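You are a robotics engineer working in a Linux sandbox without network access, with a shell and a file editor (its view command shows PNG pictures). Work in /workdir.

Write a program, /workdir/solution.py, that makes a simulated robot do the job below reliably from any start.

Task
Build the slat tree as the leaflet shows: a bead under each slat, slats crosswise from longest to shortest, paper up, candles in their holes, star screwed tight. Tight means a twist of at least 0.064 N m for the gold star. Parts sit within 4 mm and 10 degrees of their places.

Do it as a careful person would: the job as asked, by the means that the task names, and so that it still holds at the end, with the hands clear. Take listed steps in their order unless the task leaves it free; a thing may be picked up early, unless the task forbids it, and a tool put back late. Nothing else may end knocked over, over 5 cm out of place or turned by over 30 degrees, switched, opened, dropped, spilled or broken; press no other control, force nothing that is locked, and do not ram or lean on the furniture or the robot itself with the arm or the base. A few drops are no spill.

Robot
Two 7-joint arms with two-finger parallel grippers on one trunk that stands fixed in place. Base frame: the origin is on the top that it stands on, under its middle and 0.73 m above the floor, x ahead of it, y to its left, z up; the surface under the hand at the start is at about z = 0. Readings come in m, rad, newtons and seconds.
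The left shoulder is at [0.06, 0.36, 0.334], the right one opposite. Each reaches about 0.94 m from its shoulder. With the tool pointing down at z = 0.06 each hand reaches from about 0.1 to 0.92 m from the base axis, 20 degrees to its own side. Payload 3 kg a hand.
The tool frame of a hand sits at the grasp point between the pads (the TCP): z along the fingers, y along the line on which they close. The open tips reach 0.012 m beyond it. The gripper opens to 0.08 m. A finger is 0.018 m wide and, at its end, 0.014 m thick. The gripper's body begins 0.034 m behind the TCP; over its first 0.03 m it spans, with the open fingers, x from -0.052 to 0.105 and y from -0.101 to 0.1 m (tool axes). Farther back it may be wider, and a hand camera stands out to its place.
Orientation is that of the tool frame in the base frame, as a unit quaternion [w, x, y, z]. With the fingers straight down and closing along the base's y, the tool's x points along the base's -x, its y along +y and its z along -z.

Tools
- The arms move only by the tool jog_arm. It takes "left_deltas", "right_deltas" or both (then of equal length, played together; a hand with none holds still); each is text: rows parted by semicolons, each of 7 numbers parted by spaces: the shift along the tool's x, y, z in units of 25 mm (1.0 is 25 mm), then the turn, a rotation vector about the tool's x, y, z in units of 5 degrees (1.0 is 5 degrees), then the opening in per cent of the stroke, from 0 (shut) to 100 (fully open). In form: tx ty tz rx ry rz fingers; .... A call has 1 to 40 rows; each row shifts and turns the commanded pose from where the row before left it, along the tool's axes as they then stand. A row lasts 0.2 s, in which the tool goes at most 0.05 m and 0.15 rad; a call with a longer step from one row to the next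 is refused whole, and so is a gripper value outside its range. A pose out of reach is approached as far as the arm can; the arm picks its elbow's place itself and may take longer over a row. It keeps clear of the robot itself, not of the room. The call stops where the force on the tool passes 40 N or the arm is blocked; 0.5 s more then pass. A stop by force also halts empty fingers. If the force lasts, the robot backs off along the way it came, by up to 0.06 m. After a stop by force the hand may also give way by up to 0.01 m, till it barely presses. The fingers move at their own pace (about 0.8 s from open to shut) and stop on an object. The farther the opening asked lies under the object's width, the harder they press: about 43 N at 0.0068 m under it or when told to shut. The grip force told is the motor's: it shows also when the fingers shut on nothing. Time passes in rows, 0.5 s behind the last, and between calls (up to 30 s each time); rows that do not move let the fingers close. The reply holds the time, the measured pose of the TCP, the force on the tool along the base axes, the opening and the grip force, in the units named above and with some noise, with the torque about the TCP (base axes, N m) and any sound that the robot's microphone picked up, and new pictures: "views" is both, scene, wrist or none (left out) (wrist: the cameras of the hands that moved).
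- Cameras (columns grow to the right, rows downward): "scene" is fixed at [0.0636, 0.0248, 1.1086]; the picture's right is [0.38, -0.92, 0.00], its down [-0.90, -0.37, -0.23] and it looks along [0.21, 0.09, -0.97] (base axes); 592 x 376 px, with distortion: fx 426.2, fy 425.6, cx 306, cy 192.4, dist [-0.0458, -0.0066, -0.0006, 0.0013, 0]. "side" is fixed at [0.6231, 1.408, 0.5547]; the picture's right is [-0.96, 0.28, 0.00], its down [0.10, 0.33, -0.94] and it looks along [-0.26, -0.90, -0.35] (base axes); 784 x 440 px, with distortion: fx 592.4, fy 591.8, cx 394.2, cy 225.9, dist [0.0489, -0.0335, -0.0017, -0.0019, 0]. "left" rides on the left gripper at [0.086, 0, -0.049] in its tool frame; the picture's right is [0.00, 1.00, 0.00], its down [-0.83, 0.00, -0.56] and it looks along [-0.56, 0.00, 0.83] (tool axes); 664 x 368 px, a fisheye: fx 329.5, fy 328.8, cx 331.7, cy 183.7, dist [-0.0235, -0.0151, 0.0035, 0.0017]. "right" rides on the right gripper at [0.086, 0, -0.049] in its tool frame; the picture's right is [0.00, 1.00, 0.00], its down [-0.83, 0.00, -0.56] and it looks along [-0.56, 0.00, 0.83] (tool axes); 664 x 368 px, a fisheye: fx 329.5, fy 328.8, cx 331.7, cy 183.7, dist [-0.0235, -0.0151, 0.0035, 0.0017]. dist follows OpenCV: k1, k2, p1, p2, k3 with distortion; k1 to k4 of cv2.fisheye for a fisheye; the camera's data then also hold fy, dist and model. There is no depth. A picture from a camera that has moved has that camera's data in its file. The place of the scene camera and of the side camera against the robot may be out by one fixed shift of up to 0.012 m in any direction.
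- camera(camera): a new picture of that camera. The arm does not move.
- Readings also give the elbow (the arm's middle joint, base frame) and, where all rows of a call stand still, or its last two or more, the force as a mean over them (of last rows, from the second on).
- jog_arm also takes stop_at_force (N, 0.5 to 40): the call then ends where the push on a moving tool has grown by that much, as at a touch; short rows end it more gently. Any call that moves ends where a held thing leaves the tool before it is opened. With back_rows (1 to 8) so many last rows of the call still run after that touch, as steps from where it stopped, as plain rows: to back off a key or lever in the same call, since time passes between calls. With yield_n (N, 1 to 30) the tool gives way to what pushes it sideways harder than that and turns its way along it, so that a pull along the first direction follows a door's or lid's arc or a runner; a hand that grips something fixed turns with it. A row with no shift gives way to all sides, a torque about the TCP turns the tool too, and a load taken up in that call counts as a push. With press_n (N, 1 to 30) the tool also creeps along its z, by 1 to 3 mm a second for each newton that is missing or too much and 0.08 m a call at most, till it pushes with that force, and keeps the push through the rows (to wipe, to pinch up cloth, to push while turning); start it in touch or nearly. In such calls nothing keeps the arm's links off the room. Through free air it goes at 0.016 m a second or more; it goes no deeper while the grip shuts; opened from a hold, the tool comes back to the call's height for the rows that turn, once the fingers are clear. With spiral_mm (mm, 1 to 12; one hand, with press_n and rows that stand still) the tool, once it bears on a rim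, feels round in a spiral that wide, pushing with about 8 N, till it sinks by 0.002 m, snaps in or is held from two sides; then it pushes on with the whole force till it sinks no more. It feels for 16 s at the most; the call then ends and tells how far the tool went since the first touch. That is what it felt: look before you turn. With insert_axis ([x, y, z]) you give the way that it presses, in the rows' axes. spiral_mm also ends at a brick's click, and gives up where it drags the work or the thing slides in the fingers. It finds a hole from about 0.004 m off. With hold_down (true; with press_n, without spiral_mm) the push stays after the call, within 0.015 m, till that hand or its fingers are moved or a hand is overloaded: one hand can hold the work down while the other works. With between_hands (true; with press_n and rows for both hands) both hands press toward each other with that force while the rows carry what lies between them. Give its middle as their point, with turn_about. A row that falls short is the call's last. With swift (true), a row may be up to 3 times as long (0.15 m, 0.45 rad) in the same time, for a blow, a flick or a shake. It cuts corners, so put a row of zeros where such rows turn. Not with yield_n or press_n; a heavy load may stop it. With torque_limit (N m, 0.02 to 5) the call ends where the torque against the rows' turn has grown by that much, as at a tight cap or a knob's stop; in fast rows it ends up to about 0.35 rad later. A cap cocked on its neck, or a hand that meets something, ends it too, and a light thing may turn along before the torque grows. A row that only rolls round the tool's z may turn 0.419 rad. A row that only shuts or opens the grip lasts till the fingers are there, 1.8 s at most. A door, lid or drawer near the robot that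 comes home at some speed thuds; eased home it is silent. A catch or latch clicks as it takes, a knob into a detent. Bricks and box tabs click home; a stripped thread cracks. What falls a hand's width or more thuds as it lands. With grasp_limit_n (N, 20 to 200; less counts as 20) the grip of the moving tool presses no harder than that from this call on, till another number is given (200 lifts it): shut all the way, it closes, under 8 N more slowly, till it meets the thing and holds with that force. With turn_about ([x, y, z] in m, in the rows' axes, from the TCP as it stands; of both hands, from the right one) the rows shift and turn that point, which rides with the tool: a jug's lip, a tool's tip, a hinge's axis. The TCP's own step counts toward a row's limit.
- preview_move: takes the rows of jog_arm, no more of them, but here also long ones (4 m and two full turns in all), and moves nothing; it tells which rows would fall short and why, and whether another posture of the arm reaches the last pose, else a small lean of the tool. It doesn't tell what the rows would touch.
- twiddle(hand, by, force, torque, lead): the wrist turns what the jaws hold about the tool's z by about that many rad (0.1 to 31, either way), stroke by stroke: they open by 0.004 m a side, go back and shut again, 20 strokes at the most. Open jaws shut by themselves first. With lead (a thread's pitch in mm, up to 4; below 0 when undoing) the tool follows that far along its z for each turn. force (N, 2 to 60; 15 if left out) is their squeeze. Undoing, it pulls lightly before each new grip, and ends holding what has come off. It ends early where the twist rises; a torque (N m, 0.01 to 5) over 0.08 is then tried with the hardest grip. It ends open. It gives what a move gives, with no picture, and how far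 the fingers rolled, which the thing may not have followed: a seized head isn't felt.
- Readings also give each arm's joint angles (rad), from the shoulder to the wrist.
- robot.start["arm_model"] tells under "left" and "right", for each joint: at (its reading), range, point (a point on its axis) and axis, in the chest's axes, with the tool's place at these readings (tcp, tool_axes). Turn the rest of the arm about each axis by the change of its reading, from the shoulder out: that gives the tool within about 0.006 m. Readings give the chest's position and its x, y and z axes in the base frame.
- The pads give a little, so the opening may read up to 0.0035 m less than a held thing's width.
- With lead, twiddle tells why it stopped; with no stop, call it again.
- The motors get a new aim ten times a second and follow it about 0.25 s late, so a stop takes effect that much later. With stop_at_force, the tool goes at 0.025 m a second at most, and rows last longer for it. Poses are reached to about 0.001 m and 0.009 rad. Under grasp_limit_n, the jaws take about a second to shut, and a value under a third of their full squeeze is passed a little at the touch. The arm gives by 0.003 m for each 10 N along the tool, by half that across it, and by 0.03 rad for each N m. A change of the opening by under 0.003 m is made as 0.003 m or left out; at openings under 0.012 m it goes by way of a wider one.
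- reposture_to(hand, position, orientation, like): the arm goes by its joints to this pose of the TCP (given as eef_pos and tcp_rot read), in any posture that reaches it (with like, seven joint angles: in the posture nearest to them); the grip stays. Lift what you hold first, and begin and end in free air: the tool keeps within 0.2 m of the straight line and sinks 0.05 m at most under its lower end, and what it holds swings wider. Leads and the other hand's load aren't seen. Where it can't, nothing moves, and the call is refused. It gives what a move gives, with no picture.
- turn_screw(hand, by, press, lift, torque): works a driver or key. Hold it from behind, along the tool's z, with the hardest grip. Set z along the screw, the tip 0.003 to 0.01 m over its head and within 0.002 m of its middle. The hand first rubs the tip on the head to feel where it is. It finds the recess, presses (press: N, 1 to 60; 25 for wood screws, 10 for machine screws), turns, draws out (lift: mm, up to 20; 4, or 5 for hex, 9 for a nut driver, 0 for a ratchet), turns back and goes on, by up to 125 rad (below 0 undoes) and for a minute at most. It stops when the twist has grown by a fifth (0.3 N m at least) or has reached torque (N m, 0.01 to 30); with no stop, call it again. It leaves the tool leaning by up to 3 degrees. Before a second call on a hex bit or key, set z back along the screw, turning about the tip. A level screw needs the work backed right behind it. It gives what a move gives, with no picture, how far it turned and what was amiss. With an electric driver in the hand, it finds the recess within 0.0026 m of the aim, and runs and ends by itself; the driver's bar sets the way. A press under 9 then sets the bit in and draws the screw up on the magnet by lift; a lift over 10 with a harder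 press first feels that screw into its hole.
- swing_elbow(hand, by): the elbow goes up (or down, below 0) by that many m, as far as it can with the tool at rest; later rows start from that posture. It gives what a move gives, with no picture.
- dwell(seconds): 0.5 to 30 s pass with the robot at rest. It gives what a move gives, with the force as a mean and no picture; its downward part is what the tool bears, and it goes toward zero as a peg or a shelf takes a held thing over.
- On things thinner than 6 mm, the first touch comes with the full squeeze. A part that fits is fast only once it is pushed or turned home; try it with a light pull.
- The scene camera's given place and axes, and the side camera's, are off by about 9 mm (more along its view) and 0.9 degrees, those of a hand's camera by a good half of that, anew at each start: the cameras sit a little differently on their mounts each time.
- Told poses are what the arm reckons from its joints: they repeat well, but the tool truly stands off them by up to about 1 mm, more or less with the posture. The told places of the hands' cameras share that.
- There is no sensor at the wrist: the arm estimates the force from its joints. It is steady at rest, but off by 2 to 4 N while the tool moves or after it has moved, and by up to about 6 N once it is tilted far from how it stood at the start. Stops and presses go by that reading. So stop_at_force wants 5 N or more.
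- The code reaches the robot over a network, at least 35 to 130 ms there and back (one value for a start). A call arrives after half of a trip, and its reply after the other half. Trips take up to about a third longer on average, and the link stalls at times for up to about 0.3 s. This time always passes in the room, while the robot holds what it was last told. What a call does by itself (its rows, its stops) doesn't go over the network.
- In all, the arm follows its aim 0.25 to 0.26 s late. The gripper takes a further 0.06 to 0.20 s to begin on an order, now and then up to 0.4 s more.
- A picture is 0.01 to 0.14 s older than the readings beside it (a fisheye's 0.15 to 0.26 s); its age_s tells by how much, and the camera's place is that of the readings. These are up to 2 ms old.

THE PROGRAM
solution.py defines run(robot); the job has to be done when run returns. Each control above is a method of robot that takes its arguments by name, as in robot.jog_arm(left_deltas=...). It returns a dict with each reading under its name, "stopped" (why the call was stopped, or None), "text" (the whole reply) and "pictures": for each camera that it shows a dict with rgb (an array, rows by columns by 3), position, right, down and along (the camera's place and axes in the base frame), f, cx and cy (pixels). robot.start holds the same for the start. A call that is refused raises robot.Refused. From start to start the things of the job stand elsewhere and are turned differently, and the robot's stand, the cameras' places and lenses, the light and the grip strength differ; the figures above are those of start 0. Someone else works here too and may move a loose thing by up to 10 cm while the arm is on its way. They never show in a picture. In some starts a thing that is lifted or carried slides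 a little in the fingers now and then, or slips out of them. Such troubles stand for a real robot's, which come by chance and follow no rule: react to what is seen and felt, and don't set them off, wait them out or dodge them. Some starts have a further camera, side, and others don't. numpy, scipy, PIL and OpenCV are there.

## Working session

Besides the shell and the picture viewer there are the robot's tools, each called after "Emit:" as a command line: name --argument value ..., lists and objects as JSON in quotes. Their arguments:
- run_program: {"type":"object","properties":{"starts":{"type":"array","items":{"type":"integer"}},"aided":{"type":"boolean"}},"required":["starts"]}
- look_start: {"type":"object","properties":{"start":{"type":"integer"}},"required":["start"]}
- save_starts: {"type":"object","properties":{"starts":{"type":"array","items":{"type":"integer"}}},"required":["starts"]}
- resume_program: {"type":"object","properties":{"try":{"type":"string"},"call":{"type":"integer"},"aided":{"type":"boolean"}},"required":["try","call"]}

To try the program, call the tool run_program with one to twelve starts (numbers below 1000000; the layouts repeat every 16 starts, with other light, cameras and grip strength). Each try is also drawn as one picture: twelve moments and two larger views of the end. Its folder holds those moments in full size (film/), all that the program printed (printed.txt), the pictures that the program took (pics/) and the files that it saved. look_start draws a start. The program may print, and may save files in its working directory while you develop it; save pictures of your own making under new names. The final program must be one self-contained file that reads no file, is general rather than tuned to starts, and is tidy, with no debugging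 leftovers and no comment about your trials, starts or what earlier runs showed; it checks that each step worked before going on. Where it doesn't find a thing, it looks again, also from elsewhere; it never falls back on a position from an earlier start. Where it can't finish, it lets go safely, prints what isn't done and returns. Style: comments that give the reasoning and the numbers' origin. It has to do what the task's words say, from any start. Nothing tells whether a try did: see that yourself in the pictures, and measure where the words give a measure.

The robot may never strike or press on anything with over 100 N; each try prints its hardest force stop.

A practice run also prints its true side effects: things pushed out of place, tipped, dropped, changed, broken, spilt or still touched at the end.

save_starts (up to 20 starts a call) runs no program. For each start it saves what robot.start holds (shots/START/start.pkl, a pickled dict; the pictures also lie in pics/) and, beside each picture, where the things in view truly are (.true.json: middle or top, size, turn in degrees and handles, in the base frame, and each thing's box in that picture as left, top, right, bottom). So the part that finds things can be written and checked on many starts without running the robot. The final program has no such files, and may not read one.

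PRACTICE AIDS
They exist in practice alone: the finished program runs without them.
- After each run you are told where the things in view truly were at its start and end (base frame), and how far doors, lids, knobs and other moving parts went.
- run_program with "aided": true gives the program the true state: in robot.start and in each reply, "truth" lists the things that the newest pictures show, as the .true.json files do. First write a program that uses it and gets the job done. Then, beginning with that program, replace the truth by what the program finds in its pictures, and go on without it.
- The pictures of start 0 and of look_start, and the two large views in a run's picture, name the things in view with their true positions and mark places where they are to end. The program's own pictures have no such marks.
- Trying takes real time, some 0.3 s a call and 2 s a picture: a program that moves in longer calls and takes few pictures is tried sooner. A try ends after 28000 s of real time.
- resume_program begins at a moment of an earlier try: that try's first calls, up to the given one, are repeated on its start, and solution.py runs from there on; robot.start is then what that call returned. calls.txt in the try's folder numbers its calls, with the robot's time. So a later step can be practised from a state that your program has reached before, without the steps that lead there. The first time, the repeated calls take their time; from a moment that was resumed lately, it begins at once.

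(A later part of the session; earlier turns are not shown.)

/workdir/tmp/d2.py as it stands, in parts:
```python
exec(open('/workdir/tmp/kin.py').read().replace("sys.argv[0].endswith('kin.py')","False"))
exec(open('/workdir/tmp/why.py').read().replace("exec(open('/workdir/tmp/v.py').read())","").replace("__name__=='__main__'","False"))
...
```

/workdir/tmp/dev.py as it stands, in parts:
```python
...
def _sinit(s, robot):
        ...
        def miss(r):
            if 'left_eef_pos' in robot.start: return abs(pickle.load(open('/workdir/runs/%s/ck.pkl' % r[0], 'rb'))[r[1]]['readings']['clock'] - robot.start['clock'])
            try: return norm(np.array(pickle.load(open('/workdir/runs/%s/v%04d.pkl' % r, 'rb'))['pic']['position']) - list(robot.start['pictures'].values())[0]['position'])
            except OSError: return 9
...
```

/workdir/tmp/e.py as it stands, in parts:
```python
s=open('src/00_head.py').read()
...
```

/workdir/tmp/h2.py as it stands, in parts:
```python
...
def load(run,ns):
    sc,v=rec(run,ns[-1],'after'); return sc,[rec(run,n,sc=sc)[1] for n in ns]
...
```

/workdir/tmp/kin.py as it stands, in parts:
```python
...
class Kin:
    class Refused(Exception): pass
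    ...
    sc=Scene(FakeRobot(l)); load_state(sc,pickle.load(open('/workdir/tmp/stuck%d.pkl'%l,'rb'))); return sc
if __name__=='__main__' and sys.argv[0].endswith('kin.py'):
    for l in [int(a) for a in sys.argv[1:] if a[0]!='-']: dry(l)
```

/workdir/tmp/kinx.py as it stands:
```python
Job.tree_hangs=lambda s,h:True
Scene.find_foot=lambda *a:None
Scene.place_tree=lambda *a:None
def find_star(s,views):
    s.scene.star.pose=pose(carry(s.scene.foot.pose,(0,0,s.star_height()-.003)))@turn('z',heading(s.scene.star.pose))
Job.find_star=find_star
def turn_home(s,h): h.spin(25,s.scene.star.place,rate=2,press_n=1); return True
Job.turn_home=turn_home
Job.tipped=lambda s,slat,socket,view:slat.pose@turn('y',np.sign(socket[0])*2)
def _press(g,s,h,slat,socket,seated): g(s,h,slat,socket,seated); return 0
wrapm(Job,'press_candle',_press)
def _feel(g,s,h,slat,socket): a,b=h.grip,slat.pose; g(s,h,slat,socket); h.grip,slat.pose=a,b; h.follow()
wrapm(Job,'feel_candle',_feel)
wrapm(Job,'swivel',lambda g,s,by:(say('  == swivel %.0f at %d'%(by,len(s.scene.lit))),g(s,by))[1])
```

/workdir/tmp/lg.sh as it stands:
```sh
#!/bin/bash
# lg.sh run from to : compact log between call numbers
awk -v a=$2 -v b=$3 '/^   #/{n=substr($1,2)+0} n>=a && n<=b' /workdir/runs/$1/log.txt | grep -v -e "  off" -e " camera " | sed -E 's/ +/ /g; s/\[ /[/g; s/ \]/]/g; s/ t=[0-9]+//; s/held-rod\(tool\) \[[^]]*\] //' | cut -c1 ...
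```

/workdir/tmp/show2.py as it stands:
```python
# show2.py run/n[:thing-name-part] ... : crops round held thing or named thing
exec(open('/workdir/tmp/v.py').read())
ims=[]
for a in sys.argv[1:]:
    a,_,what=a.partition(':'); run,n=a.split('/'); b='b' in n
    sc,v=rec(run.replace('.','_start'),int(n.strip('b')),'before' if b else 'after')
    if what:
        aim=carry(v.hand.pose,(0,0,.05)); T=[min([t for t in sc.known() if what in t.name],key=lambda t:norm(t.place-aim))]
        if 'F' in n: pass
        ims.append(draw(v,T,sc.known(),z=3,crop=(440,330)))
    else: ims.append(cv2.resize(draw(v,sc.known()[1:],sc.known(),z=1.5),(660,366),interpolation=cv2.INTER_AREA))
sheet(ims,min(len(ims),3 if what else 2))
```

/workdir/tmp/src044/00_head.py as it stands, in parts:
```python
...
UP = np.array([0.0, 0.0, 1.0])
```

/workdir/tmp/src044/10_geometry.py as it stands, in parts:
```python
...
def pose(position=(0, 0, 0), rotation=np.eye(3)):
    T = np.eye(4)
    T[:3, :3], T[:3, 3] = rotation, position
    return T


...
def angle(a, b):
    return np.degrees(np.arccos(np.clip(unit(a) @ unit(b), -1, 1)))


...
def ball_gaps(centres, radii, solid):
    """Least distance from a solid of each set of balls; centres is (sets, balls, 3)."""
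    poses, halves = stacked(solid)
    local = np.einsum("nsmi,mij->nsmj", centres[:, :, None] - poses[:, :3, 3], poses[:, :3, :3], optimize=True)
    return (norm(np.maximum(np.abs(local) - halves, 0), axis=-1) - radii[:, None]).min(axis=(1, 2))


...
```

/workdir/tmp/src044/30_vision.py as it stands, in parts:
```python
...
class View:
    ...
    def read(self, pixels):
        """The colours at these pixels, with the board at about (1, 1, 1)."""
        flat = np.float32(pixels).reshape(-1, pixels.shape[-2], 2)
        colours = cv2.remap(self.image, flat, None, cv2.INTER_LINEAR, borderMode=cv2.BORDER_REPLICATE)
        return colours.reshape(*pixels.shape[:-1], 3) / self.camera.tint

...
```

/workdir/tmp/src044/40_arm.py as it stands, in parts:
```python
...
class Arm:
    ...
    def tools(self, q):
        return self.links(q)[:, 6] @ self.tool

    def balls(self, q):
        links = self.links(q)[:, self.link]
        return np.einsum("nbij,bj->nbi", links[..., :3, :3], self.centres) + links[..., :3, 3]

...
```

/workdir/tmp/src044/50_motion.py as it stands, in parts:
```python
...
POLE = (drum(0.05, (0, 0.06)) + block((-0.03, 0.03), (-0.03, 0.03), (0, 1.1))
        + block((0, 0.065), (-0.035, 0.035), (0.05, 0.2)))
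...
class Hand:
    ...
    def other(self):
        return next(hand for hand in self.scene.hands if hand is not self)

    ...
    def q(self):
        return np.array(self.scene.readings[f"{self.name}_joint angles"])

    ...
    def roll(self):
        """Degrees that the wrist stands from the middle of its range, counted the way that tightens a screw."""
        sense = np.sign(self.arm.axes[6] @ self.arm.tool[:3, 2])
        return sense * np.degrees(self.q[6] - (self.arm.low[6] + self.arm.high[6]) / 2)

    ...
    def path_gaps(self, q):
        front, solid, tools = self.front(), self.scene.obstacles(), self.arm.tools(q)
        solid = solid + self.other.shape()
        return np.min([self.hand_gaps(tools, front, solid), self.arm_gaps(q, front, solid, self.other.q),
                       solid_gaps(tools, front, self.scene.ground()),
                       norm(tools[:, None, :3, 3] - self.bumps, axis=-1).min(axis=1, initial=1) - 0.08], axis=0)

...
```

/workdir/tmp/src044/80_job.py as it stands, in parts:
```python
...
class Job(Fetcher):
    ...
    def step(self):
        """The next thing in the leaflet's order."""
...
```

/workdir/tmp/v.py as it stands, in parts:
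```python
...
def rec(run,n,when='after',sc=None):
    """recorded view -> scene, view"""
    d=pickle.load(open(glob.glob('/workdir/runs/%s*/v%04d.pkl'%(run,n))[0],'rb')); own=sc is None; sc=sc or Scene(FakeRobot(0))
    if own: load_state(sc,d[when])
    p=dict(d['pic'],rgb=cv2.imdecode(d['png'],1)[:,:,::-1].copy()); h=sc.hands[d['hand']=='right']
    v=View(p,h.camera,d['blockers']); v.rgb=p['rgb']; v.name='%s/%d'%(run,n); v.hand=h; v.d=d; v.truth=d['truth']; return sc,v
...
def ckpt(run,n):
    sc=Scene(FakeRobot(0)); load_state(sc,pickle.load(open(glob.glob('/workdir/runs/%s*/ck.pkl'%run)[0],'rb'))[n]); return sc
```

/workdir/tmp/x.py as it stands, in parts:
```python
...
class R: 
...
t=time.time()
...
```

```bash
cd /workdir && sed -n 87,105p tmp/v.py; cat > tmp/r1.py <<'E'
exec(open('/workdir/tmp/kin.py').read().replace("sys.argv[0].endswith('kin.py')","False"))
for run,n,hn in (('044_start100',148,1),('044_start101',164,1),('044_start106',496,1),('044_start108',467,1),('044_start103',407,0)):
    sc,v=rec(run,n); h=sc.hands[hn]
    print(run,'q',h.q,'rest',h.rest,'\n   tcp',h.pose[:3,3],'z',h.pose[:3,2],'gaps',h.path_gaps(h.q[None]), 'other',h.other.q)
print(h.arm.low,h.arm.high, sc.hands[1].arm.low, sc.hands[1].arm.high)
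E
python tmp/r1.py; grep -B3 -A1 -h REFUSED runs/04[1-3]*/log.txt | grep -v off | cut -c1-120 | uniq -f 3 | head -40
```

```text
def rec(run,n,when='after',sc=None):
    """recorded view -> scene, view"""
    d=pickle.load(open(glob.glob('/workdir/runs/%s*/v%04d.pkl'%(run,n))[0],'rb')); own=sc is None; sc=sc or Scene(FakeRobot(0))
    if own: load_state(sc,d[when])
    p=dict(d['pic'],rgb=cv2.imdecode(d['png'],1)[:,:,::-1].copy()); h=sc.hands[d['hand']=='right']
    v=View(p,h.camera,d['blockers']); v.rgb=p['rgb']; v.name='%s/%d'%(run,n); v.hand=h; v.d=d; v.truth=d['truth']; return sc,v
def recs(run): return sorted(int(f[-8:-4]) for f in glob.glob('/workdir/runs/%s*/v*.pkl'%run))
def tru(v,t):
    key=t.name.split()[-1]; c=carry(t.pose,(0,0,.0245 if key=='candle' else 0))
    L=[x for x in v.truth if key in x['name'] and (key!='slat' or abs(x['size'][0]-t.length)<.005)]
    x=min(L,key=lambda x:norm(c-x['centre'])); return c-x['centre'],x
def ckpt(run,n):
    sc=Scene(FakeRobot(0)); load_state(sc,pickle.load(open(glob.glob('/workdir/runs/%s*/ck.pkl'%run)[0],'rb'))[n]); return sc
044_start100 q [ 0.86  0.04  0.16  2.87 -1.58  0.14 -0.4 ] rest [ 0.09 -0.64  0.    2.14  0.    1.64  0.09] 
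   tcp [ 0.17 -0.06  0.08] z [ 0.24  0.12 -0.96] gaps [0.03] other [-2.21 -0.24 -0.03  2.11 -0.01  1.27  0.  ]
044_start101 q [ 0.8   0.05  0.24  2.92 -1.    0.09 -1.03] rest [ 0.09 -0.64  0.    2.14  0.    1.64  0.09] 
   tcp [ 0.17 -0.05  0.08] z [ 0.12  0.08 -0.99] gaps [0.03] other [-2.21 -0.24 -0.02  2.11 -0.    1.28  0.  ]
044_start106 q [ 0.62  0.13 -0.02  2.56  0.18  0.85 -2.95] rest [ 0.09 -0.64  0.    2.14  0.    1.64  0.09] 
   tcp [ 0.36 -0.14  0.11] z [-0.38 -0.1  -0.92] gaps [0.03] other [-2.22 -0.24 -0.02  2.11 -0.    1.27  0.  ]
044_start108 q [ 0.88  0.88  0.45  1.16 -0.46  1.56 -3.36] rest [ 0.09 -0.64  0.    2.14  0.    1.64  0.09] 
   tcp [0.36 0.25 0.18] z [-0.   -0.38 -0.93] gaps [-0.] other [-2.22 -0.24 -0.02  2.11 -0.    1.28 -0.  ]
044_start103 q [-2.21 -0.24 -0.03  2.11 -0.01  1.28 -0.  ] rest [-2.24 -0.24  0.    2.11 -0.    1.27 -0.  ] 
   tcp [-0.24  0.74  0.42] z [ 0. -0. -1.] gaps [0.04] other [ 0.95  0.67  0.18  1.32 -0.12  1.16 -0.42]
[-2.86 -1.73 -2.86  0.75 -2.86 -0.58 -3.65] [2.86 1.73 2.86 3.04 2.86 3.12 2.08] [-2.86 -1.73 -2.86  0.75 -2.86 -0.58 -3.65] [2.86 1.73 2.86 3.04 2.86 3.12 2.08]
   #500 jog_ r t=983 [354.8 -55.   45.3] F [-1.7  1.3  2.8] Tz 0.15 gap 10.0  
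   #501 jog_ r t=985 [355.  -55.4 104.9] F [-0.8  2.3  2. ] Tz 0.13 gap 10.0  
   #502 reposture_to REFUSED it found no way there; nothing moved
  TROUBLE no free way for the right arm
--
   #471 jog_ r t=827 [ 405.9 -197.7   45.3] F [0.8 1.3 3.1] Tz 0.16 gap 10.0  
   #472 jog_ r t=828 [ 405.6 -198.5  105.3] F [1.8 1.7 0.1] Tz 0.00 gap 10.0  
   #473 reposture_to REFUSED it found no way there; nothing moved
  TROUBLE no free way for the right arm
--
   #124 jog_ r t=253 [348.5 114.5  85.5] F [ 0.4 -1.3  0.7] Tz 0.14 gap 29.0  
   #125 repo r t=255 [349.4 114.4 105.6] F [-0.4  0.  -0.5] Tz -0.02 gap 29.0  
   #126 reposture_to REFUSED it found no way there; nothing moved
   #127 repo r t=257 [296.9  28.9 124.8] F [1.  0.8 1.3] Tz 0.14 gap 29.0  
   #128 reposture_to REFUSED it found no way there; nothing moved
  TROUBLE no free way for the right arm
--
     fit 110 mm slat True 0.94/0.38 [358.7 280.  173.4] h-89.1 ERR [-0.3  0.   0.4] tilt 0/0 yaw -0.1
STEP 10 0 call 330 t=631 real 1276 cpu 133
     way bead 0.9s right cost 3.5 grasp 0.0 lean 0 yaw -43
   #331 reposture_to REFUSED it found no way there; nothing moved
   #337 repo r t=641 [294.5  63.5 419.6] F [ 2.  -0.6  1.2] Tz 0.11 gap 43.2  
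```

```bash
cd /workdir && cat > tmp/r1.py <<'E'
exec(open('/workdir/tmp/kin.py').read().replace("sys.argv[0].endswith('kin.py')","False"))
VERB=True
class Ref(Kin):
    def reposture_to(s,hand,position,orientation,like):
        h=s.sc.hands[hand=='right']; q=np.array(like)
        if s.arm and h.load:
            Q=np.linspace(h.q,q,30); T=h.arm.tools(Q); P=T[:,:3,3]; S=np.linspace(P[0],P[-1],30)
            print('   try',q,P[-1],'dev %.2f'%norm(P-S,axis=1).max(),'sink %.3f'%(S[:,2].min()-P[:,2].min()),'gap %.3f at %d'%(h.path_gaps(Q).min(),h.path_gaps(Q).argmin()),'pole %.3f'%ball_gaps(h.arm.balls(Q),h.arm.radii,POLE).min(), 'maxtilt %.0f'%max(angle(t[:3,2],-UP) for t in T))
            raise s.Refused()
        return Kin.reposture_to(s,hand,position,orientation,like)
for a in sys.argv[1:]:
    run=a.split('/')[0].replace('.','_start'); n=int(a.split('/')[1]); ck=pickle.load(open('/workdir/runs/%s/ck.pkl'%run,'rb')); n=max(k for k in ck if k<=n)
    sc=ckpt(run,n); sc.readings=dict(sc.readings); sc.robot=Ref(sc); sc.robot.arm=True; job=Job(sc); job.pressed=set(sc.lit); print(a,n)
    try: job.step()
    except Trouble as e: print('  TROUBLE',e,[h.q for h in sc.hands if h.load])
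E
python tmp/r1.py 044.100/153 044.101/169 044.106/501 043.63/473 043.73/502
```

```text
044.100/153 142
  take bead r lean 15 cost 2.6
   try [ 1.14  0.17 -0.04  2.1  -0.09  0.35  0.16] [0.36 0.23 0.31] dev 0.04 sink 0.000 gap 0.026 at 24 pole 0.038 maxtilt 30
   try [ 1.14  0.17 -0.04  2.1  -0.09  0.35  0.16] [0.36 0.23 0.31] dev 0.04 sink 0.000 gap 0.026 at 24 pole 0.038 maxtilt 30
   try [ 1.14  0.17 -0.04  2.1  -0.09  0.35  0.16] [0.36 0.23 0.31] dev 0.04 sink 0.000 gap 0.026 at 24 pole 0.038 maxtilt 30
   try [ 1.14  0.17 -0.04  2.1  -0.09  0.35  0.16] [0.36 0.23 0.31] dev 0.04 sink 0.000 gap 0.026 at 24 pole 0.038 maxtilt 30
   try [ 1.14  0.17 -0.04  2.1  -0.09  0.35  0.16] [0.36 0.23 0.31] dev 0.04 sink 0.000 gap 0.026 at 24 pole 0.038 maxtilt 30
   try [ 1.14  0.17 -0.04  2.1  -0.09  0.35  0.16] [0.36 0.23 0.31] dev 0.04 sink 0.000 gap 0.026 at 24 pole 0.038 maxtilt 30
  TROUBLE no free way for the right arm [array([ 1.14,  0.04, -0.11,  2.87, -1.57,  0.13, -0.4 ])]
044.101/169 152
  take bead l lean 11 cost 2.0
   try [ 0.69 -0.69  0.    2.53  0.    1.3  -2.2 ] [0.32 0.14 0.4 ] dev 0.09 sink 0.000 gap 0.024 at 0 pole 0.034 maxtilt 18
   try [ 0.69 -0.69  0.    2.53  0.    1.3  -2.2 ] [0.32 0.14 0.4 ] dev 0.09 sink 0.000 gap 0.024 at 0 pole 0.034 maxtilt 18
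   try [ 0.69 -0.69  0.    2.53  0.    1.3  -2.2 ] [0.32 0.14 0.4 ] dev 0.09 sink 0.000 gap 0.024 at 0 pole 0.034 maxtilt 18
   try [ 0.69 -0.69  0.    2.53  0.    1.3  -2.2 ] [0.32 0.14 0.4 ] dev 0.09 sink 0.000 gap 0.024 at 0 pole 0.034 maxtilt 18
   try [ 0.69 -0.69  0.    2.53  0.    1.3  -2.2 ] [0.32 0.14 0.4 ] dev 0.09 sink 0.000 gap 0.024 at 0 pole 0.034 maxtilt 18
   try [ 0.69 -0.69  0.    2.53  0.    1.3  -2.2 ] [0.32 0.14 0.4 ] dev 0.09 sink 0.000 gap 0.024 at 0 pole 0.034 maxtilt 18
  TROUBLE no free way for the left arm [array([ 1.16,  0.19,  0.06,  2.67, -0.82,  0.22, -0.99])]
044.106/501 492
  take candle r lean 23 cost 0.0
   try [ 0.56 -0.18  0.02  2.87  0.17  0.84 -2.96] [ 0.28 -0.2   0.12] dev 0.00 sink 0.000 gap 0.037 at 0 pole 0.179 maxtilt 23
   try [ 0.56 -0.18  0.02  2.87  0.17  0.84 -2.96] [ 0.28 -0.2   0.12] dev 0.00 sink 0.000 gap 0.037 at 0 pole 0.179 maxtilt 23
   try [ 0.56 -0.18  0.02  2.87  0.17  0.84 -2.96] [ 0.28 -0.2   0.12] dev 0.00 sink 0.000 gap 0.037 at 0 pole 0.179 maxtilt 23
   try [ 0.56 -0.18  0.02  2.87  0.17  0.84 -2.96] [ 0.28 -0.2   0.12] dev 0.00 sink 0.000 gap 0.037 at 0 pole 0.179 maxtilt 23
   try [ 0.56 -0.18  0.02  2.87  0.17  0.84 -2.96] [ 0.28 -0.2   0.12] dev 0.00 sink 0.000 gap 0.037 at 0 pole 0.179 maxtilt 23
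   try [ 0.56 -0.18  0.02  2.87  0.17  0.84 -2.96] [ 0.28 -0.2   0.12] dev 0.00 sink 0.000 gap 0.037 at 0 pole 0.179 maxtilt 23
  TROUBLE no free way for the right arm [array([ 0.57,  0.13,  0.02,  2.56,  0.17,  0.85, -2.94])]
043.63/473 462
  take candle r lean 23 cost 0.0
   try [ 1.12  0.04 -0.12  2.63 -0.2   0.09  0.25] [0.32 0.07 0.18] dev 0.04 sink 0.000 gap 0.006 at 29 pole 0.083 maxtilt 23
   try [ 1.12  0.04 -0.12  2.63 -0.2   0.09  0.25] [0.32 0.07 0.18] dev 0.04 sink 0.000 gap 0.006 at 29 pole 0.083 maxtilt 23
   try [ 1.12  0.04 -0.12  2.63 -0.2   0.09  0.25] [0.32 0.07 0.18] dev 0.04 sink 0.000 gap 0.006 at 29 pole 0.083 maxtilt 23
   try [ 1.12  0.04 -0.12  2.63 -0.2   0.09  0.25] [0.32 0.07 0.18] dev 0.04 sink 0.000 gap 0.006 at 29 pole 0.083 maxtilt 23
   try [ 1.12  0.04 -0.12  2.63 -0.2   0.09  0.25] [0.32 0.07 0.18] dev 0.04 sink 0.000 gap 0.006 at 29 pole 0.083 maxtilt 23
   try [ 1.12  0.04 -0.12  2.63 -0.2   0.09  0.25] [0.32 0.07 0.18] dev 0.04 sink 0.000 gap 0.006 at 29 pole 0.083 maxtilt 23
  TROUBLE no free way for the right arm [array([ 0.42,  0.15,  0.05,  2.52, -0.15,  0.86, -3.34])]
043.73/502 476
  take candle l lean 21 cost 0.0
   try [ 0.17 -0.24  0.    2.11  0.    1.27 -2.34] [0.54 0.28 0.42] dev 0.07 sink 0.000 gap 0.032 at 0 pole 0.136 maxtilt 21
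   try [ 0.17 -0.24  0.    2.11  0.    1.27 -2.34] [0.54 0.28 0.42] dev 0.07 sink 0.000 gap 0.032 at 0 pole 0.136 maxtilt 21
   try [ 0.17 -0.24  0.    2.11  0.    1.27 -2.34] [0.54 0.28 0.42] dev 0.07 sink 0.000 gap 0.032 at 0 pole 0.136 maxtilt 21
   try [ 0.17 -0.24  0.    2.11  0.    1.27 -2.34] [0.54 0.28 0.42] dev 0.07 sink 0.000 gap 0.032 at 0 pole 0.136 maxtilt 21
   try [ 0.17 -0.24  0.    2.11  0.    1.27 -2.34] [0.54 0.28 0.42] dev 0.07 sink 0.000 gap 0.032 at 0 pole 0.136 maxtilt 21
   try [ 0.17 -0.24  0.    2.11  0.    1.27 -2.34] [0.54 0.28 0.42] dev 0.07 sink 0.000 gap 0.032 at 0 pole 0.136 maxtilt 21
  TROUBLE no free way for the left arm [array([ 0.81,  0.27,  0.  ,  2.61, -0.  , -0.11,  0.05])]
```

```bash
cd /workdir && grep -n -e "STEP 12" -e TROUBLE -e "==" -e surveyed -e " way " runs/044_start107/log.txt | sed -n '/STEP 12/,$p' | cut -c1-150; n=$(grep -m1 "STEP 12" runs/044_start107/log.txt | awk '{print $5}'); tmp/lg.sh 044_start107 $n $((n+40)) 170
```

```text
514:STEP 12 0 call 308 t=584 real 1814 cpu 127
515:     way candle 2.7s left cost 5.1 grasp 0.0 lean 22 yaw 132
516:     way candle 4.2s left cost 5.1 grasp 0.0 lean 22 yaw 132
533:  == lay_aside
534:     way candle 2.6s right cost 16.0 grasp 5.0 lean 0 yaw 90
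543:  TROUBLE the candle has shifted in the fingers
572:  surveyed 71s missing [] 12 0
573:STEP 12 0 call 354 t=670 real 1958 cpu 142
574:     way candle 2.2s left cost 5.8 grasp 0.0 lean 21 yaw 133
575:     way candle 2.8s left cost 5.6 grasp 0.0 lean 23 yaw 134
594:  == lay_aside
595:     way candle 1.0s left cost 21.1 grasp 8.6 lean 45 yaw -90
596:     way candle 1.3s left cost 21.1 grasp 8.6 lean 45 yaw -90
597:     way candle 1.7s left cost 21.1 grasp 8.6 lean 45 yaw -90
598:     way candle 3.3s left cost 14.9 grasp 3.0 lean 0 yaw -135
606:  TROUBLE the candle has shifted in the fingers
635:  surveyed 66s missing [] 12 0
636:STEP 12 0 call 401 t=764 real 2107 cpu 156
637:     way candle 5.1s left cost 5.3 grasp 0.0 lean 22 yaw 178
638:     way candle 1.7s right cost 15.0 grasp 3.0 lean 0 yaw -135
650:  == hand_over
674:  == lay_aside
675:     way candle 0.2s left cost 21.1 grasp 8.6 lean 45 yaw -90
676:     way candle 0.2s left cost 21.1 grasp 8.6 lean 45 yaw -90
677:     way candle 0.7s left cost 14.9 grasp 3.0 lean 0 yaw -135
685:  TROUBLE the candle has shifted in the fingers
714:  surveyed 59s missing [] 12 0
715:STEP 12 0 call 462 t=883 real 2293 cpu 179
716:     way candle 5.5s left cost 5.3 grasp 0.0 lean 21 yaw 179
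717:     way candle 5.0s left cost 5.6 grasp 0.0 lean 22 yaw 121
736:  == lay_aside
737:     way candle 3.3s left cost 14.8 grasp 3.0 lean 0 yaw -45
745:  TROUBLE the candle has shifted in the fingers
774:  surveyed 59s missing [] 12 0
775:STEP 12 0 call 509 t=980 real 2430 cpu 194
776:     way candle 8.0s left cost 5.3 grasp 0.0 lean 22 yaw 179
777:     way candle 8.4s left cost 5.2 grasp 0.0 lean 22 yaw 166
824:  == lay_aside
825:     way candle 2.7s left cost 14.1 grasp 3.0 lean 0 yaw -135
833:  TROUBLE the candle has shifted in the fingers
853:  TROUBLE the tree isn't where it was
854:  TROUBLE the tree's foot isn't to be seen
 tree 1 0.93/0.16 [359.2 280.2 9.4] h-0.3 tilt 0.04 
 fit 80 mm slat True 0.97/0.45 [358.7 280.6 200.4] h-0.3 ERR [-0.3 0.6 0.4] tilt 0/0 yaw -0.3
STEP 12 0 call 308 real 1814 cpu 127
 way candle 2.7s left cost 5.1 grasp 0.0 lean 22 yaw 132
 way candle 4.2s left cost 5.1 grasp 0.0 lean 22 yaw 132
 #309 jog_ l [353.6 235.5 263.5] F [-2.3 2. 0.1] Tz 0.09 gap 24.4 
 #310 repo l [405.9 120.4 200.1] F [-0.6 -0.7 1.1] Tz -0.08 gap 24.4 
 #311 repo l [405.3 119.7 105.8] F [-0.8 1.2 2.] Tz -0.02 gap 24.4 
 fit candle True 0.89/0.78 [406.6 116.4 9.6] h84.6 ERR [0.8 -1.4 -0.] tilt 7/0
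 #314 jog_ l [406.6 118.8 105.8] F [-0.6 0.8 1.9] Tz -0.01 gap 24.4 
 #315 jog_ l [406. 117.3 45.2] F [0.2 0.7 1.3] Tz 0.12 gap 24.4 stop_=10 
 #316 jog_ l [406.8 117. 45.3] F [0.1 1.6 1.5] Tz 0.16 gap 9.9 
 #317 jog_ l [406. 117.6 105.4] F [0.4 1.4 0.8] Tz -0.12 gap 9.9 
 #318 repo l [543.9 382.7 419.8] F [0.5 2.2 1.8] Tz 0.08 gap 9.9 
 #319 repo l [359.4 384.6 126.2] F [-0.9 1.9 1.4] Tz 0.14 gap 9.9 
 fit candle False 0.94/0.34 0.94/0.35 0.95/0.35 0.38/0.78 0.46/0.37 0.94/0.34 0.33/0.65 0.32/0.59..15 
 == lay_aside
 way candle 2.6s right cost 16.0 grasp 5.0 lean 0 yaw 90
 #322 repo l [458.2 393.2 200.5] F [-0.6 1.7 3.5] Tz 0.12 gap 9.9 
 #323 repo l [472.8 9.4 310.4] F [1.6 1.2 -0.3] Tz -0.07 gap 9.9 
 #324 repo l [548.8 -55.1 83.8] F [1.5 0.4 0.] Tz 0.09 gap 9.9 
 #325 jog_ l [549.5 -55.1 35.2] F [0.4 1.4 -0.2] Tz 0.04 gap 9.9 stop_=6 
 #326 jog_ l [550.2 -54.3 35.2] F [0.6 1.6 -0.4] Tz -0.06 gap 23.9 
 #327 jog_ l [549.3 -55.1 84.] F [1.1 1.4 1.] Tz -0.10 gap 23.9 
 TROUBLE the candle has shifted in the fingers
 #328 repo l [472.3 9.6 200.2] F [2.4 1.5 -0.8] Tz 0.11 gap 23.9 
 #329 repo l [349.2 480.9 342.7] F [-1.6 1. 2.4] Tz -0.07 gap 23.9 
 #332 repo l [312.4 387.2 329.7] F [-1. 1.4 1.3] Tz 0.19 gap 23.9 
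 #335 repo l [358. 456.1 341.4] F [0.8 2.6 0.5] Tz 0.18 gap 23.9 
 #338 repo l [327.3 488.6 343.3] F [1.1 0.8 1.5] Tz -0.04 gap 23.9 
 #341 repo l [-240.6 739.9 420.3] F [-0.1 0.1 0.4] Tz -0.01 gap 23.9 
 #342 repo r [498.7 -322.5 559.2] F [-0.5 0. -0.2] Tz 0.14 gap 42.6 
 #343 repo r [347.9 80.6 342.7] F [1.1 -1.5 1.1] Tz 0.06 gap 42.6 
 #346 repo r [345.4 173.8 329.8] F [0.4 -0.7 0.6] Tz -0.08 gap 42.6 
```

```bash
cd /workdir && python tmp/show2.py 044.107/321b:candle 044.107/313:candle 044.108/467:candle 044.96/$(grep -B1 -m2 "fit candle True" <(sed -n '/STEP 12 0/,$p' runs/044_start96/log.txt) | grep camera | tail -1 | sed 's/.*#\([0-9]*\).*/\1/'):candle; grep -h "fit candle True" runs/044*/log.txt | awk '{split($4,a,"/"); print a[2]}' | sort -n | uniq -c | head -30 | tr '\n' ' '; tmp/lg.sh 044_start107 405 435 170; tmp/lg.sh 044_start107 512 580 170 | grep -v repo
```

```text
      1 0.35       1 0.47       1 0.48       1 0.50       1 0.51       2 0.53       1 0.54       2 0.56       3 0.58       1 0.59       7 0.60       1 0.61       5 0.62       4 0.63       1 0.64       1 0.65       3 0.66       4 0.67       2 0.68       3 0.69       3 0.70       1 0.71       3 0.72       3 0.73       4 0.74       4 0.75      15 0.76      30 0.77      34 0.78      11 0.79  fit candle True 0.89/1.00 [307.5 -20.6 15.3] h132.1 ERR [-0.9 1.2 -0.8] tilt 93/90
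 #406 jog_ r [302.8 -27.2 81.7] F [-0.7 -0.3 1.6] Tz 0.05 gap 23.7 
 #407 jog_ r [302.8 -27.5 22.] F [0.8 -0.1 0.5] Tz 0.20 gap 23.7 stop_=10 
 #408 jog_ r [302.8 -27.5 21.9] F [1.8 -0.7 1.7] Tz 0.10 gap 9.7 
 #409 jog_ r [302.3 -26.6 82.1] F [1.3 -0.9 0.9] Tz -0.03 gap 9.7 
 == hand_over
 #410 repo r [430.1 0.7 380.2] F [1. -1.1 -1.2] Tz -0.07 gap 9.7 
 #411 repo l [256.1 641.3 400.9] F [-0.6 0.1 0.6] Tz 0.11 gap 24.3 
 #412 repo l [430. 91.8 421.1] F [-0.8 1.8 2.1] Tz 0.18 gap 24.3 
 fit candle True 0.80/1.31 [429.8 1.1 369.6] h35.4 ERR [-0.4 1.6 -0.2] tilt 46/45
 fit candle True 0.86/0.78 [429.8 1.4 369.5] h35.3 ERR [-0.4 1.9 -0.4] tilt 46/45
 #419 jog_ l [430.5 92.2 420.7] F [-1.1 2.3 1.8] Tz 0.21 gap 24.3 
 #420 jog_ l [429.9 28.2 393.3] F [-2.4 3.4 2.6] Tz 0.23 gap 24.3 stop_=10 
 #421 jog_ l [429.9 28.3 393.3] F [-2.1 3.3 2.8] Tz 0.23 gap 9.9 
 #422 jog_ r [430.2 0.7 379.8] F [-0.2 -0.7 -0.9] Tz -0.14 gap 23.7 
 #423 jog_ r [429.7 -56.7 436.3] F [-0.3 -1.3 -1.3] Tz -0.17 gap 23.7 
 #424 repo r [525. -224.6 419.3] F [-0.5 -1.2 1.6] Tz 0.18 gap 23.7 
 #425 repo r [499.5 -321.4 560.1] F [0.7 -0.9 0.5] Tz 0.03 gap 23.7 
 #426 repo r [400.7 -329.5 539.9] F [0.3 -0.2 1.7] Tz 0.05 gap 23.7 
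 #427 repo l [459. 393.3 199.6] F [-1.4 2.3 1.2] Tz 0.19 gap 9.9 
 #428 repo l [359. 385.3 126.6] F [-1.1 1.1 0.7] Tz 0.22 gap 9.9 
 fit candle False 0.95/0.37 0.95/0.38 0.95/0.37 0.93/0.46 0.35/0.54 0.95/0.37 0.35/0.65 0.36/0.64..15 
 == lay_aside
 way candle 0.2s left cost 21.1 grasp 8.6 lean 45 yaw -90
 way candle 0.2s left cost 21.1 grasp 8.6 lean 45 yaw -90
 way candle 0.7s left cost 14.9 grasp 3.0 lean 0 yaw -135
 #431 repo l [459.6 393.3 310.5] F [-1.4 2.3 -1.] Tz 0.06 gap 9.9 
 #432 repo l [284.1 -45.4 84.4] F [1.6 2.2 1.1] Tz 0.13 gap 9.9 
 #433 jog_ l [284.4 -45.1 35.] F [1.4 3.1 1.1] Tz 0.05 gap 9.9 stop_=6 
 #434 jog_ l [284.2 -45.1 34.9] F [1.8 3. 0.8] Tz 0.01 gap 23.9 
 #435 jog_ l [283.9 -44.8 84.9] F [3.2 0.9 1.1] Tz 0.21 gap 23.9 
 TROUBLE the candle has shifted in the fingers
 fit candle True 0.91/0.78 [409.4 -90.7 10.5] h91.7 ERR [3. -84.4 0.8] tilt 6/0
 #517 jog_ l [406.7 -91.1 106.] F [-0.7 1.8 2.1] Tz 0.00 gap 24.2 
 #518 jog_ l [406.1 -90.4 45.5] F [-0.1 -0.2 0.8] Tz 0.09 gap 24.2 stop_=10 
 #519 jog_ l [406.2 -90.5 45.7] F [-0.7 -0.4 1.3] Tz 0.09 gap 9.4 
 #520 jog_ l [407.1 -91.6 105.9] F [-1.1 2.5 -0.5] Tz -0.22 gap 9.4 
 fit candle True 0.94/0.35 0.94/0.37 0.78/0.37 0.92/0.44 0.33/0.62 0.94/0.35 0.31/0.66 0.32/0.61..15 [359.4 375.2 89.3] h-165.7 ERR [-44.7 304.4 78.7] tilt 17/0
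 tree 1 0.81/0.17 [359.1 280.2 9.8] h-0.2 tilt 0.04 grip [5.5 0.4 38.3]
 #526 jog_ l [353.1 380. 118.5] F [1. 3.4 1.6] Tz 0.21 gap 9.4 
 #527 jog_ l [352.8 380.7 108.1] F [-0.5 3.1 4.1] Tz 0.15 gap 9.4 
 fit 230 mm slat True 0.95/0.48 [358.9 279.4 66.7] h-90.2 ERR [-0.1 -0.6 0.7] tilt 0/1 yaw -0.2
 #530 jog_ l [353. 380.2 105.6] F [0.9 7.7 7.8] Tz 0.20 gap 9.4 
 fit 230 mm slat True 0.97/0.48 [359. 279.1 66.7] h-90.3 ERR [0. -0.9 0.7] tilt 2/3 yaw -0.3
 #533 jog_ l [351.6 378.5 115.] F [1.4 3.4 -0.3] Tz 0.04 gap 9.4 
 felt foot [2.7 -0.1 3.] hole [-0.8 -0.3 0.1]
 #534 jog_ l [359.2 376. 113.5] F [-0.9 5.3 0.5] Tz -0.04 gap 9.4 
 #535 jog_ l [360.3 377.6 102.4] F [1.4 5.9 2.1] Tz -0.19 gap 9.4 stop_=12 STOP stopped in row 10 (left hand): the force on the tool changed by as much as was asked; the 
 #536 jog_ l [360.2 376.6 100.8] F [0.4 11.9 10.7] Tz -0.22 gap 9.4 
 fit 230 mm slat True 0.75/0.47 0.75/0.47 0.76/0.46 0.47/0.47 [359.5 277.8 66.8] h-90.8 ERR [-0.5 -0.2 -1.2] tilt 3/5 yaw 0.2
 pressed 8.1
 #539 jog_ l [358.4 375.7 123.3] F [0.4 3.1 -1.6] Tz -0.01 gap 9.4 
 fit candle False 0.95/0.36 0.94/0.35 0.47/0.74 0.94/0.36 0.35/0.82 0.95/0.36 0.31/0.67 0.29/0.65..15 
 == lay_aside
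 way candle 2.7s left cost 14.1 grasp 3.0 lean 0 yaw -135
 #544 jog_ l [584. -134.5 28.5] F [1.4 1.3 2.] Tz 0.16 gap 9.4 stop_=6 
 #545 jog_ l [584. -134.5 28.3] F [1.5 1.3 2.1] Tz 0.18 gap 24.3 
 #546 jog_ l [584.3 -134.2 77.9] F [2. 0.1 -1.1] Tz 0.10 gap 24.3 
 TROUBLE the candle has shifted in the fingers
 TROUBLE the tree isn't where it was
 TROUBLE the tree's foot isn't to be seen
END real 2819 cpu 241 calls 575
```

View /workdir/tmp/a.png

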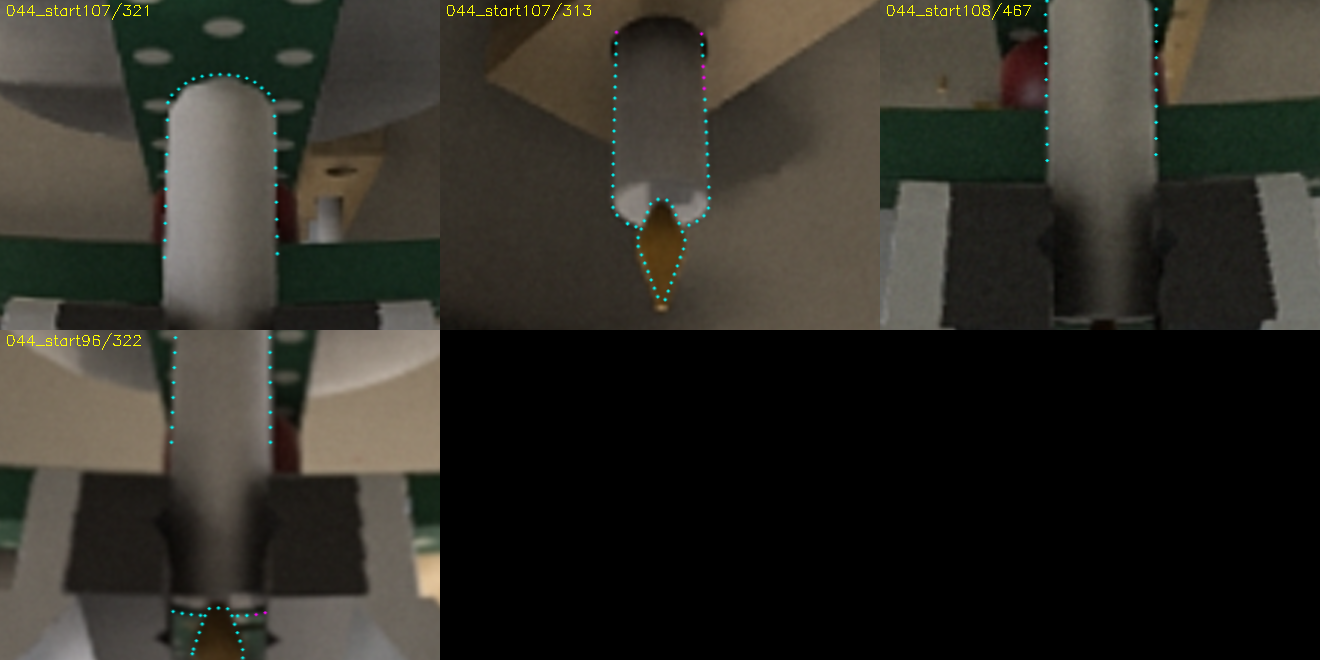

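```bash
cd /workdir && cat > tmp/o1.py <<'E'
import glob,pickle,numpy as np,sys
from scipy.spatial.transform import Rotation as R
np.set_printoptions(precision=1,suppress=True,linewidth=200)
for d in sorted(glob.glob('runs/04[134]*')):
    if not glob.glob(d+'/v0*.pkl'): continue
    A={'left':[],'right':[]}; F={}
    for f in sorted(glob.glob(d+'/v0*.pkl'))[:18]:
        r=pickle.load(open(f,'rb')); h=r['hand']; rd=r['before']['readings']
        M=R.from_quat(np.roll(rd[h+'_tcp_rot'],-1)).as_matrix(); F[h]=(r['pic']['f'],r['pic']['cy'],r['correction'])
        A[h].append((M,np.array(r['pic']['position'])-rd[h+'_eef_pos'],np.array(r['pic']['along'])@M))
    o=d[5:8]+'.'+d[14:]
    for h,L in A.items():
        X=np.concatenate([np.c_[M,np.eye(3)] for M,_,_ in L]); y=np.concatenate([v for _,v,_ in L])
        s=np.linalg.lstsq(X,y,rcond=None)[0]; a=np.mean([a for _,_,a in L],axis=0)
        o+=' | %s a%.0f f%.0f cy%.0f corr %s %.1f'%(s[[0,2]]*1e3,np.degrees(np.arctan2(a[0],a[2])),F[h][0],F[h][1],F[h][2][:3,3]*1000,np.degrees(R.from_matrix(F[h][2][:3,:3]).as_rotvec()[0]))
    print(o)
E
python tmp/o1.py
```

```text
041.48 | [ 86.  -49.2] a-34 f330 cy184 corr [4.7 3.6 1.2] -0.0 | [ 86.  -48.9] a-34 f330 cy184 corr [-1.2 -0.6  0.6] 0.1
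041.49 | [ 89.1 -46.3] a-34 f330 cy184 corr [-3.2 11.   0.7] -0.1 | [ 86.  -48.6] a-34 f330 cy184 corr [-0.7 -1.9  2.6] -0.0
041.50 | [ 86.  -49.2] a-34 f330 cy184 corr [ 0.3  1.9 13.1] -0.2 | [ 86.  -49.3] a-34 f330 cy184 corr [ 3.  -3.5 -6.3] -0.5
041.52 | [ 86.  -49.2] a-34 f330 cy184 corr [-2.   0.9  7.7] -0.4 | [ 86.1 -48.9] a-34 f330 cy184 corr [ 0.5 -3.   6.6] 0.1
041.53 | [ 86.  -48.9] a-34 f330 cy184 corr [ 1.6 -1.4  4.1] 0.2 | [ 86.  -48.9] a-34 f330 cy184 corr [-4.   1.9 -5.1] -0.6
041.54 | [ 86.  -48.7] a-34 f330 cy184 corr [ 5.1 -0.4 -8.7] -0.7 | [ 85.8 -48.3] a-34 f330 cy184 corr [ 2.5 -9.5 -2.7] -0.2
041.55 | [ 85.9 -49. ] a-34 f330 cy184 corr [-4.8 -0.7  9.1] -0.0 | [ 86.  -48.5] a-34 f330 cy184 corr [4.9 0.1 3.9] -0.5
041.56 | [ 85.8 -48.8] a-34 f330 cy184 corr [-2.  -0.2 -2.5] 0.4 | [ 85.9 -49. ] a-34 f330 cy184 corr [ 1.9  0.9 -8.9] 0.1
041.57 | [ 85.9 -48.4] a-34 f330 cy184 corr [ 3.2  0.  15.7] -0.1 | [ 86.  -48.9] a-34 f330 cy184 corr [ 3.6  0.1 -5.3] -0.1
041.58 | [ 86.  -48.9] a-34 f330 cy184 corr [ 4.4 -0.3 -6.9] 0.3 | [ 86.  -49.2] a-34 f330 cy184 corr [-2.4  0.7  6.2] -0.1
041.59 | [ 86.  -48.9] a-34 f330 cy184 corr [-0.2  2.6 -4.3] -0.0 | [ 85.9 -48.9] a-34 f330 cy184 corr [-4.9  1.6 -7. ] -0.5
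041.67 | [ 86.  -48.7] a-34 f330 cy184 corr [ 2.9  4.7 -3. ] -0.6 | [ 86.  -49.2] a-34 f330 cy184 corr [0.2 2.4 1.7] -0.1
043.60 | [ 86.1 -49.6] a-34 f330 cy184 corr [ 0.6 -3.6 -4.2] -0.1 | [ 86.1 -48.9] a-34 f330 cy184 corr [-4.5 -1.6 -6.8] 0.3
043.61 | [ 87.1 -48.7] a-34 f330 cy184 corr [-4.4  8.1 -8.8] -0.2 | [ 88.7 -47.1] a-34 f330 cy184 corr [-3.5  9.4 -4.2] 0.2
043.62 | [ 85.9 -49.3] a-34 f330 cy184 corr [ -4.7   4.7 -11.7] -0.8 | [ 86.  -48.8] a-34 f330 cy184 corr [-0.4  2.5  0.3] 0.4
043.63 | [ 86.  -49.2] a-34 f330 cy184 corr [ -0.2   3.3 -11. ] -0.0 | [ 86.  -49.2] a-34 f330 cy184 corr [ 4.5  0.7 -0. ] -0.1
043.64 | [ 86.  -48.9] a-34 f330 cy184 corr [ 3.5 -3.4  2.8] -0.2 | [ 86. -49.] a-34 f330 cy184 corr [ 0.8 -5.9 -6.4] -0.0
043.65 | [ 86.  -48.8] a-34 f330 cy184 corr [2.2 2.2 1.8] -0.3 | [ 86.  -49.1] a-34 f330 cy184 corr [ 3.5 -0.9  8. ] 0.5
043.66 | [ 86.1 -49. ] a-34 f330 cy184 corr [-1.8  1.9 -9.7] -0.7 | [ 86.  -48.8] a-34 f330 cy184 corr [-0.8  1.7 10.4] 0.1
043.70 | [ 86.  -49.1] a-34 f330 cy184 corr [-1.9 -3.6  7. ] 0.0 | [ 86.  -48.8] a-34 f330 cy184 corr [ 4.5  0.1 -8.3] 0.0
043.72 | [ 86.2 -49.7] a-34 f330 cy184 corr [ 1.4 -1.2 -7. ] -0.3 | [ 86.1 -49.1] a-34 f330 cy184 corr [-1.4  1.8 -0.6] -0.2
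043.73 | [ 85.9 -48.7] a-34 f330 cy184 corr [ 2.4  2.4 -2.1] 0.4 | [ 85.9 -48.6] a-34 f330 cy184 corr [-13.4  -1.   10.7] 0.1
043.75 | [ 86.  -49.3] a-34 f330 cy184 corr [ 3.5  0.3 -7.9] -0.4 | [ 85.9 -48.6] a-34 f330 cy184 corr [ 1.  -5.3  3.5] -0.1
043.83 | [ 86. -49.] a-34 f330 cy184 corr [ 0.3  0.2 -1.7] -0.1 | [ 86.1 -48.9] a-34 f330 cy184 corr [ 2.4 -1.4  5.5] -0.5
044.100 | [ 85.9 -48.6] a-34 f330 cy184 corr [ 4.   1.7 -4.8] -0.1 | [ 85.9 -48.8] a-34 f330 cy184 corr [ 3.2 -0.3  2.2] 0.1
044.101 | [ 86.  -49.1] a-34 f330 cy184 corr [-0.4  1.9 -5.8] 0.0 | [ 86.  -49.2] a-34 f330 cy184 corr [ 2.5  2.1 -0.3] 0.0
044.103 | [ 86.  -49.2] a-34 f330 cy184 corr [0.9 4.8 1.7] -0.0 | [ 86.  -49.2] a-34 f330 cy184 corr [-0.8 -2.5  3.4] -0.2
044.104 | [ 86.  -48.8] a-34 f330 cy184 corr [-0.8 -2.1  5.8] -0.0 | [ 86.1 -49.3] a-34 f330 cy184 corr [-4.7  3.2 -4.6] -0.4
044.105 | [ 86. -49.] a-34 f330 cy184 corr [-2.8 -0.1 -0.6] -0.2 | [ 85.9 -49.1] a-34 f330 cy184 corr [6.4 2.5 9.8] 0.0
044.106 | [ 86.  -48.8] a-34 f330 cy184 corr [-0.5  0.9  2.8] -0.5 | [ 86.  -48.7] a-34 f330 cy184 corr [-2.3 -1.1  8.1] -0.6
044.107 | [ 86.  -49.2] a-34 f330 cy184 corr [ 0.4 -6.7  9.2] -0.2 | [ 86.  -48.9] a-34 f330 cy184 corr [ 4.9  0.3 -3.3] -0.1
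044.108 | [ 86. -49.] a-34 f330 cy184 corr [-2.6  4.  -4.9] -0.3 | [ 85.8 -48.2] a-34 f330 cy184 corr [-3.3 -3.9  4.5] 0.1
044.111 | [ 86.  -49.1] a-34 f330 cy184 corr [-0.  -1.7 -8.1] 0.7 | [ 86.1 -49. ] a-34 f330 cy184 corr [ 1.5  3.2 -2.1] -0.1
044.118 | [ 86. -49.] a-34 f330 cy184 corr [-0.4  0.6 -8.5] 0.0 | [ 86. -49.] a-34 f330 cy184 corr [ 1.9 -3.1 -7.5] 0.3
044.96 | [ 86.  -48.9] a-34 f330 cy184 corr [-0.7  2.3  5.8] -0.1 | [ 86. -49.] a-34 f330 cy184 corr [ 2.8 -1.  -7.2] 0.1
044.99 | [ 85.9 -48.9] a-34 f330 cy184 corr [-4.1 -2.5  1. ] -0.1 | [ 86.1 -49.1] a-34 f330 cy184 corr [-0.3  3.5 -1.6] -0.2
```

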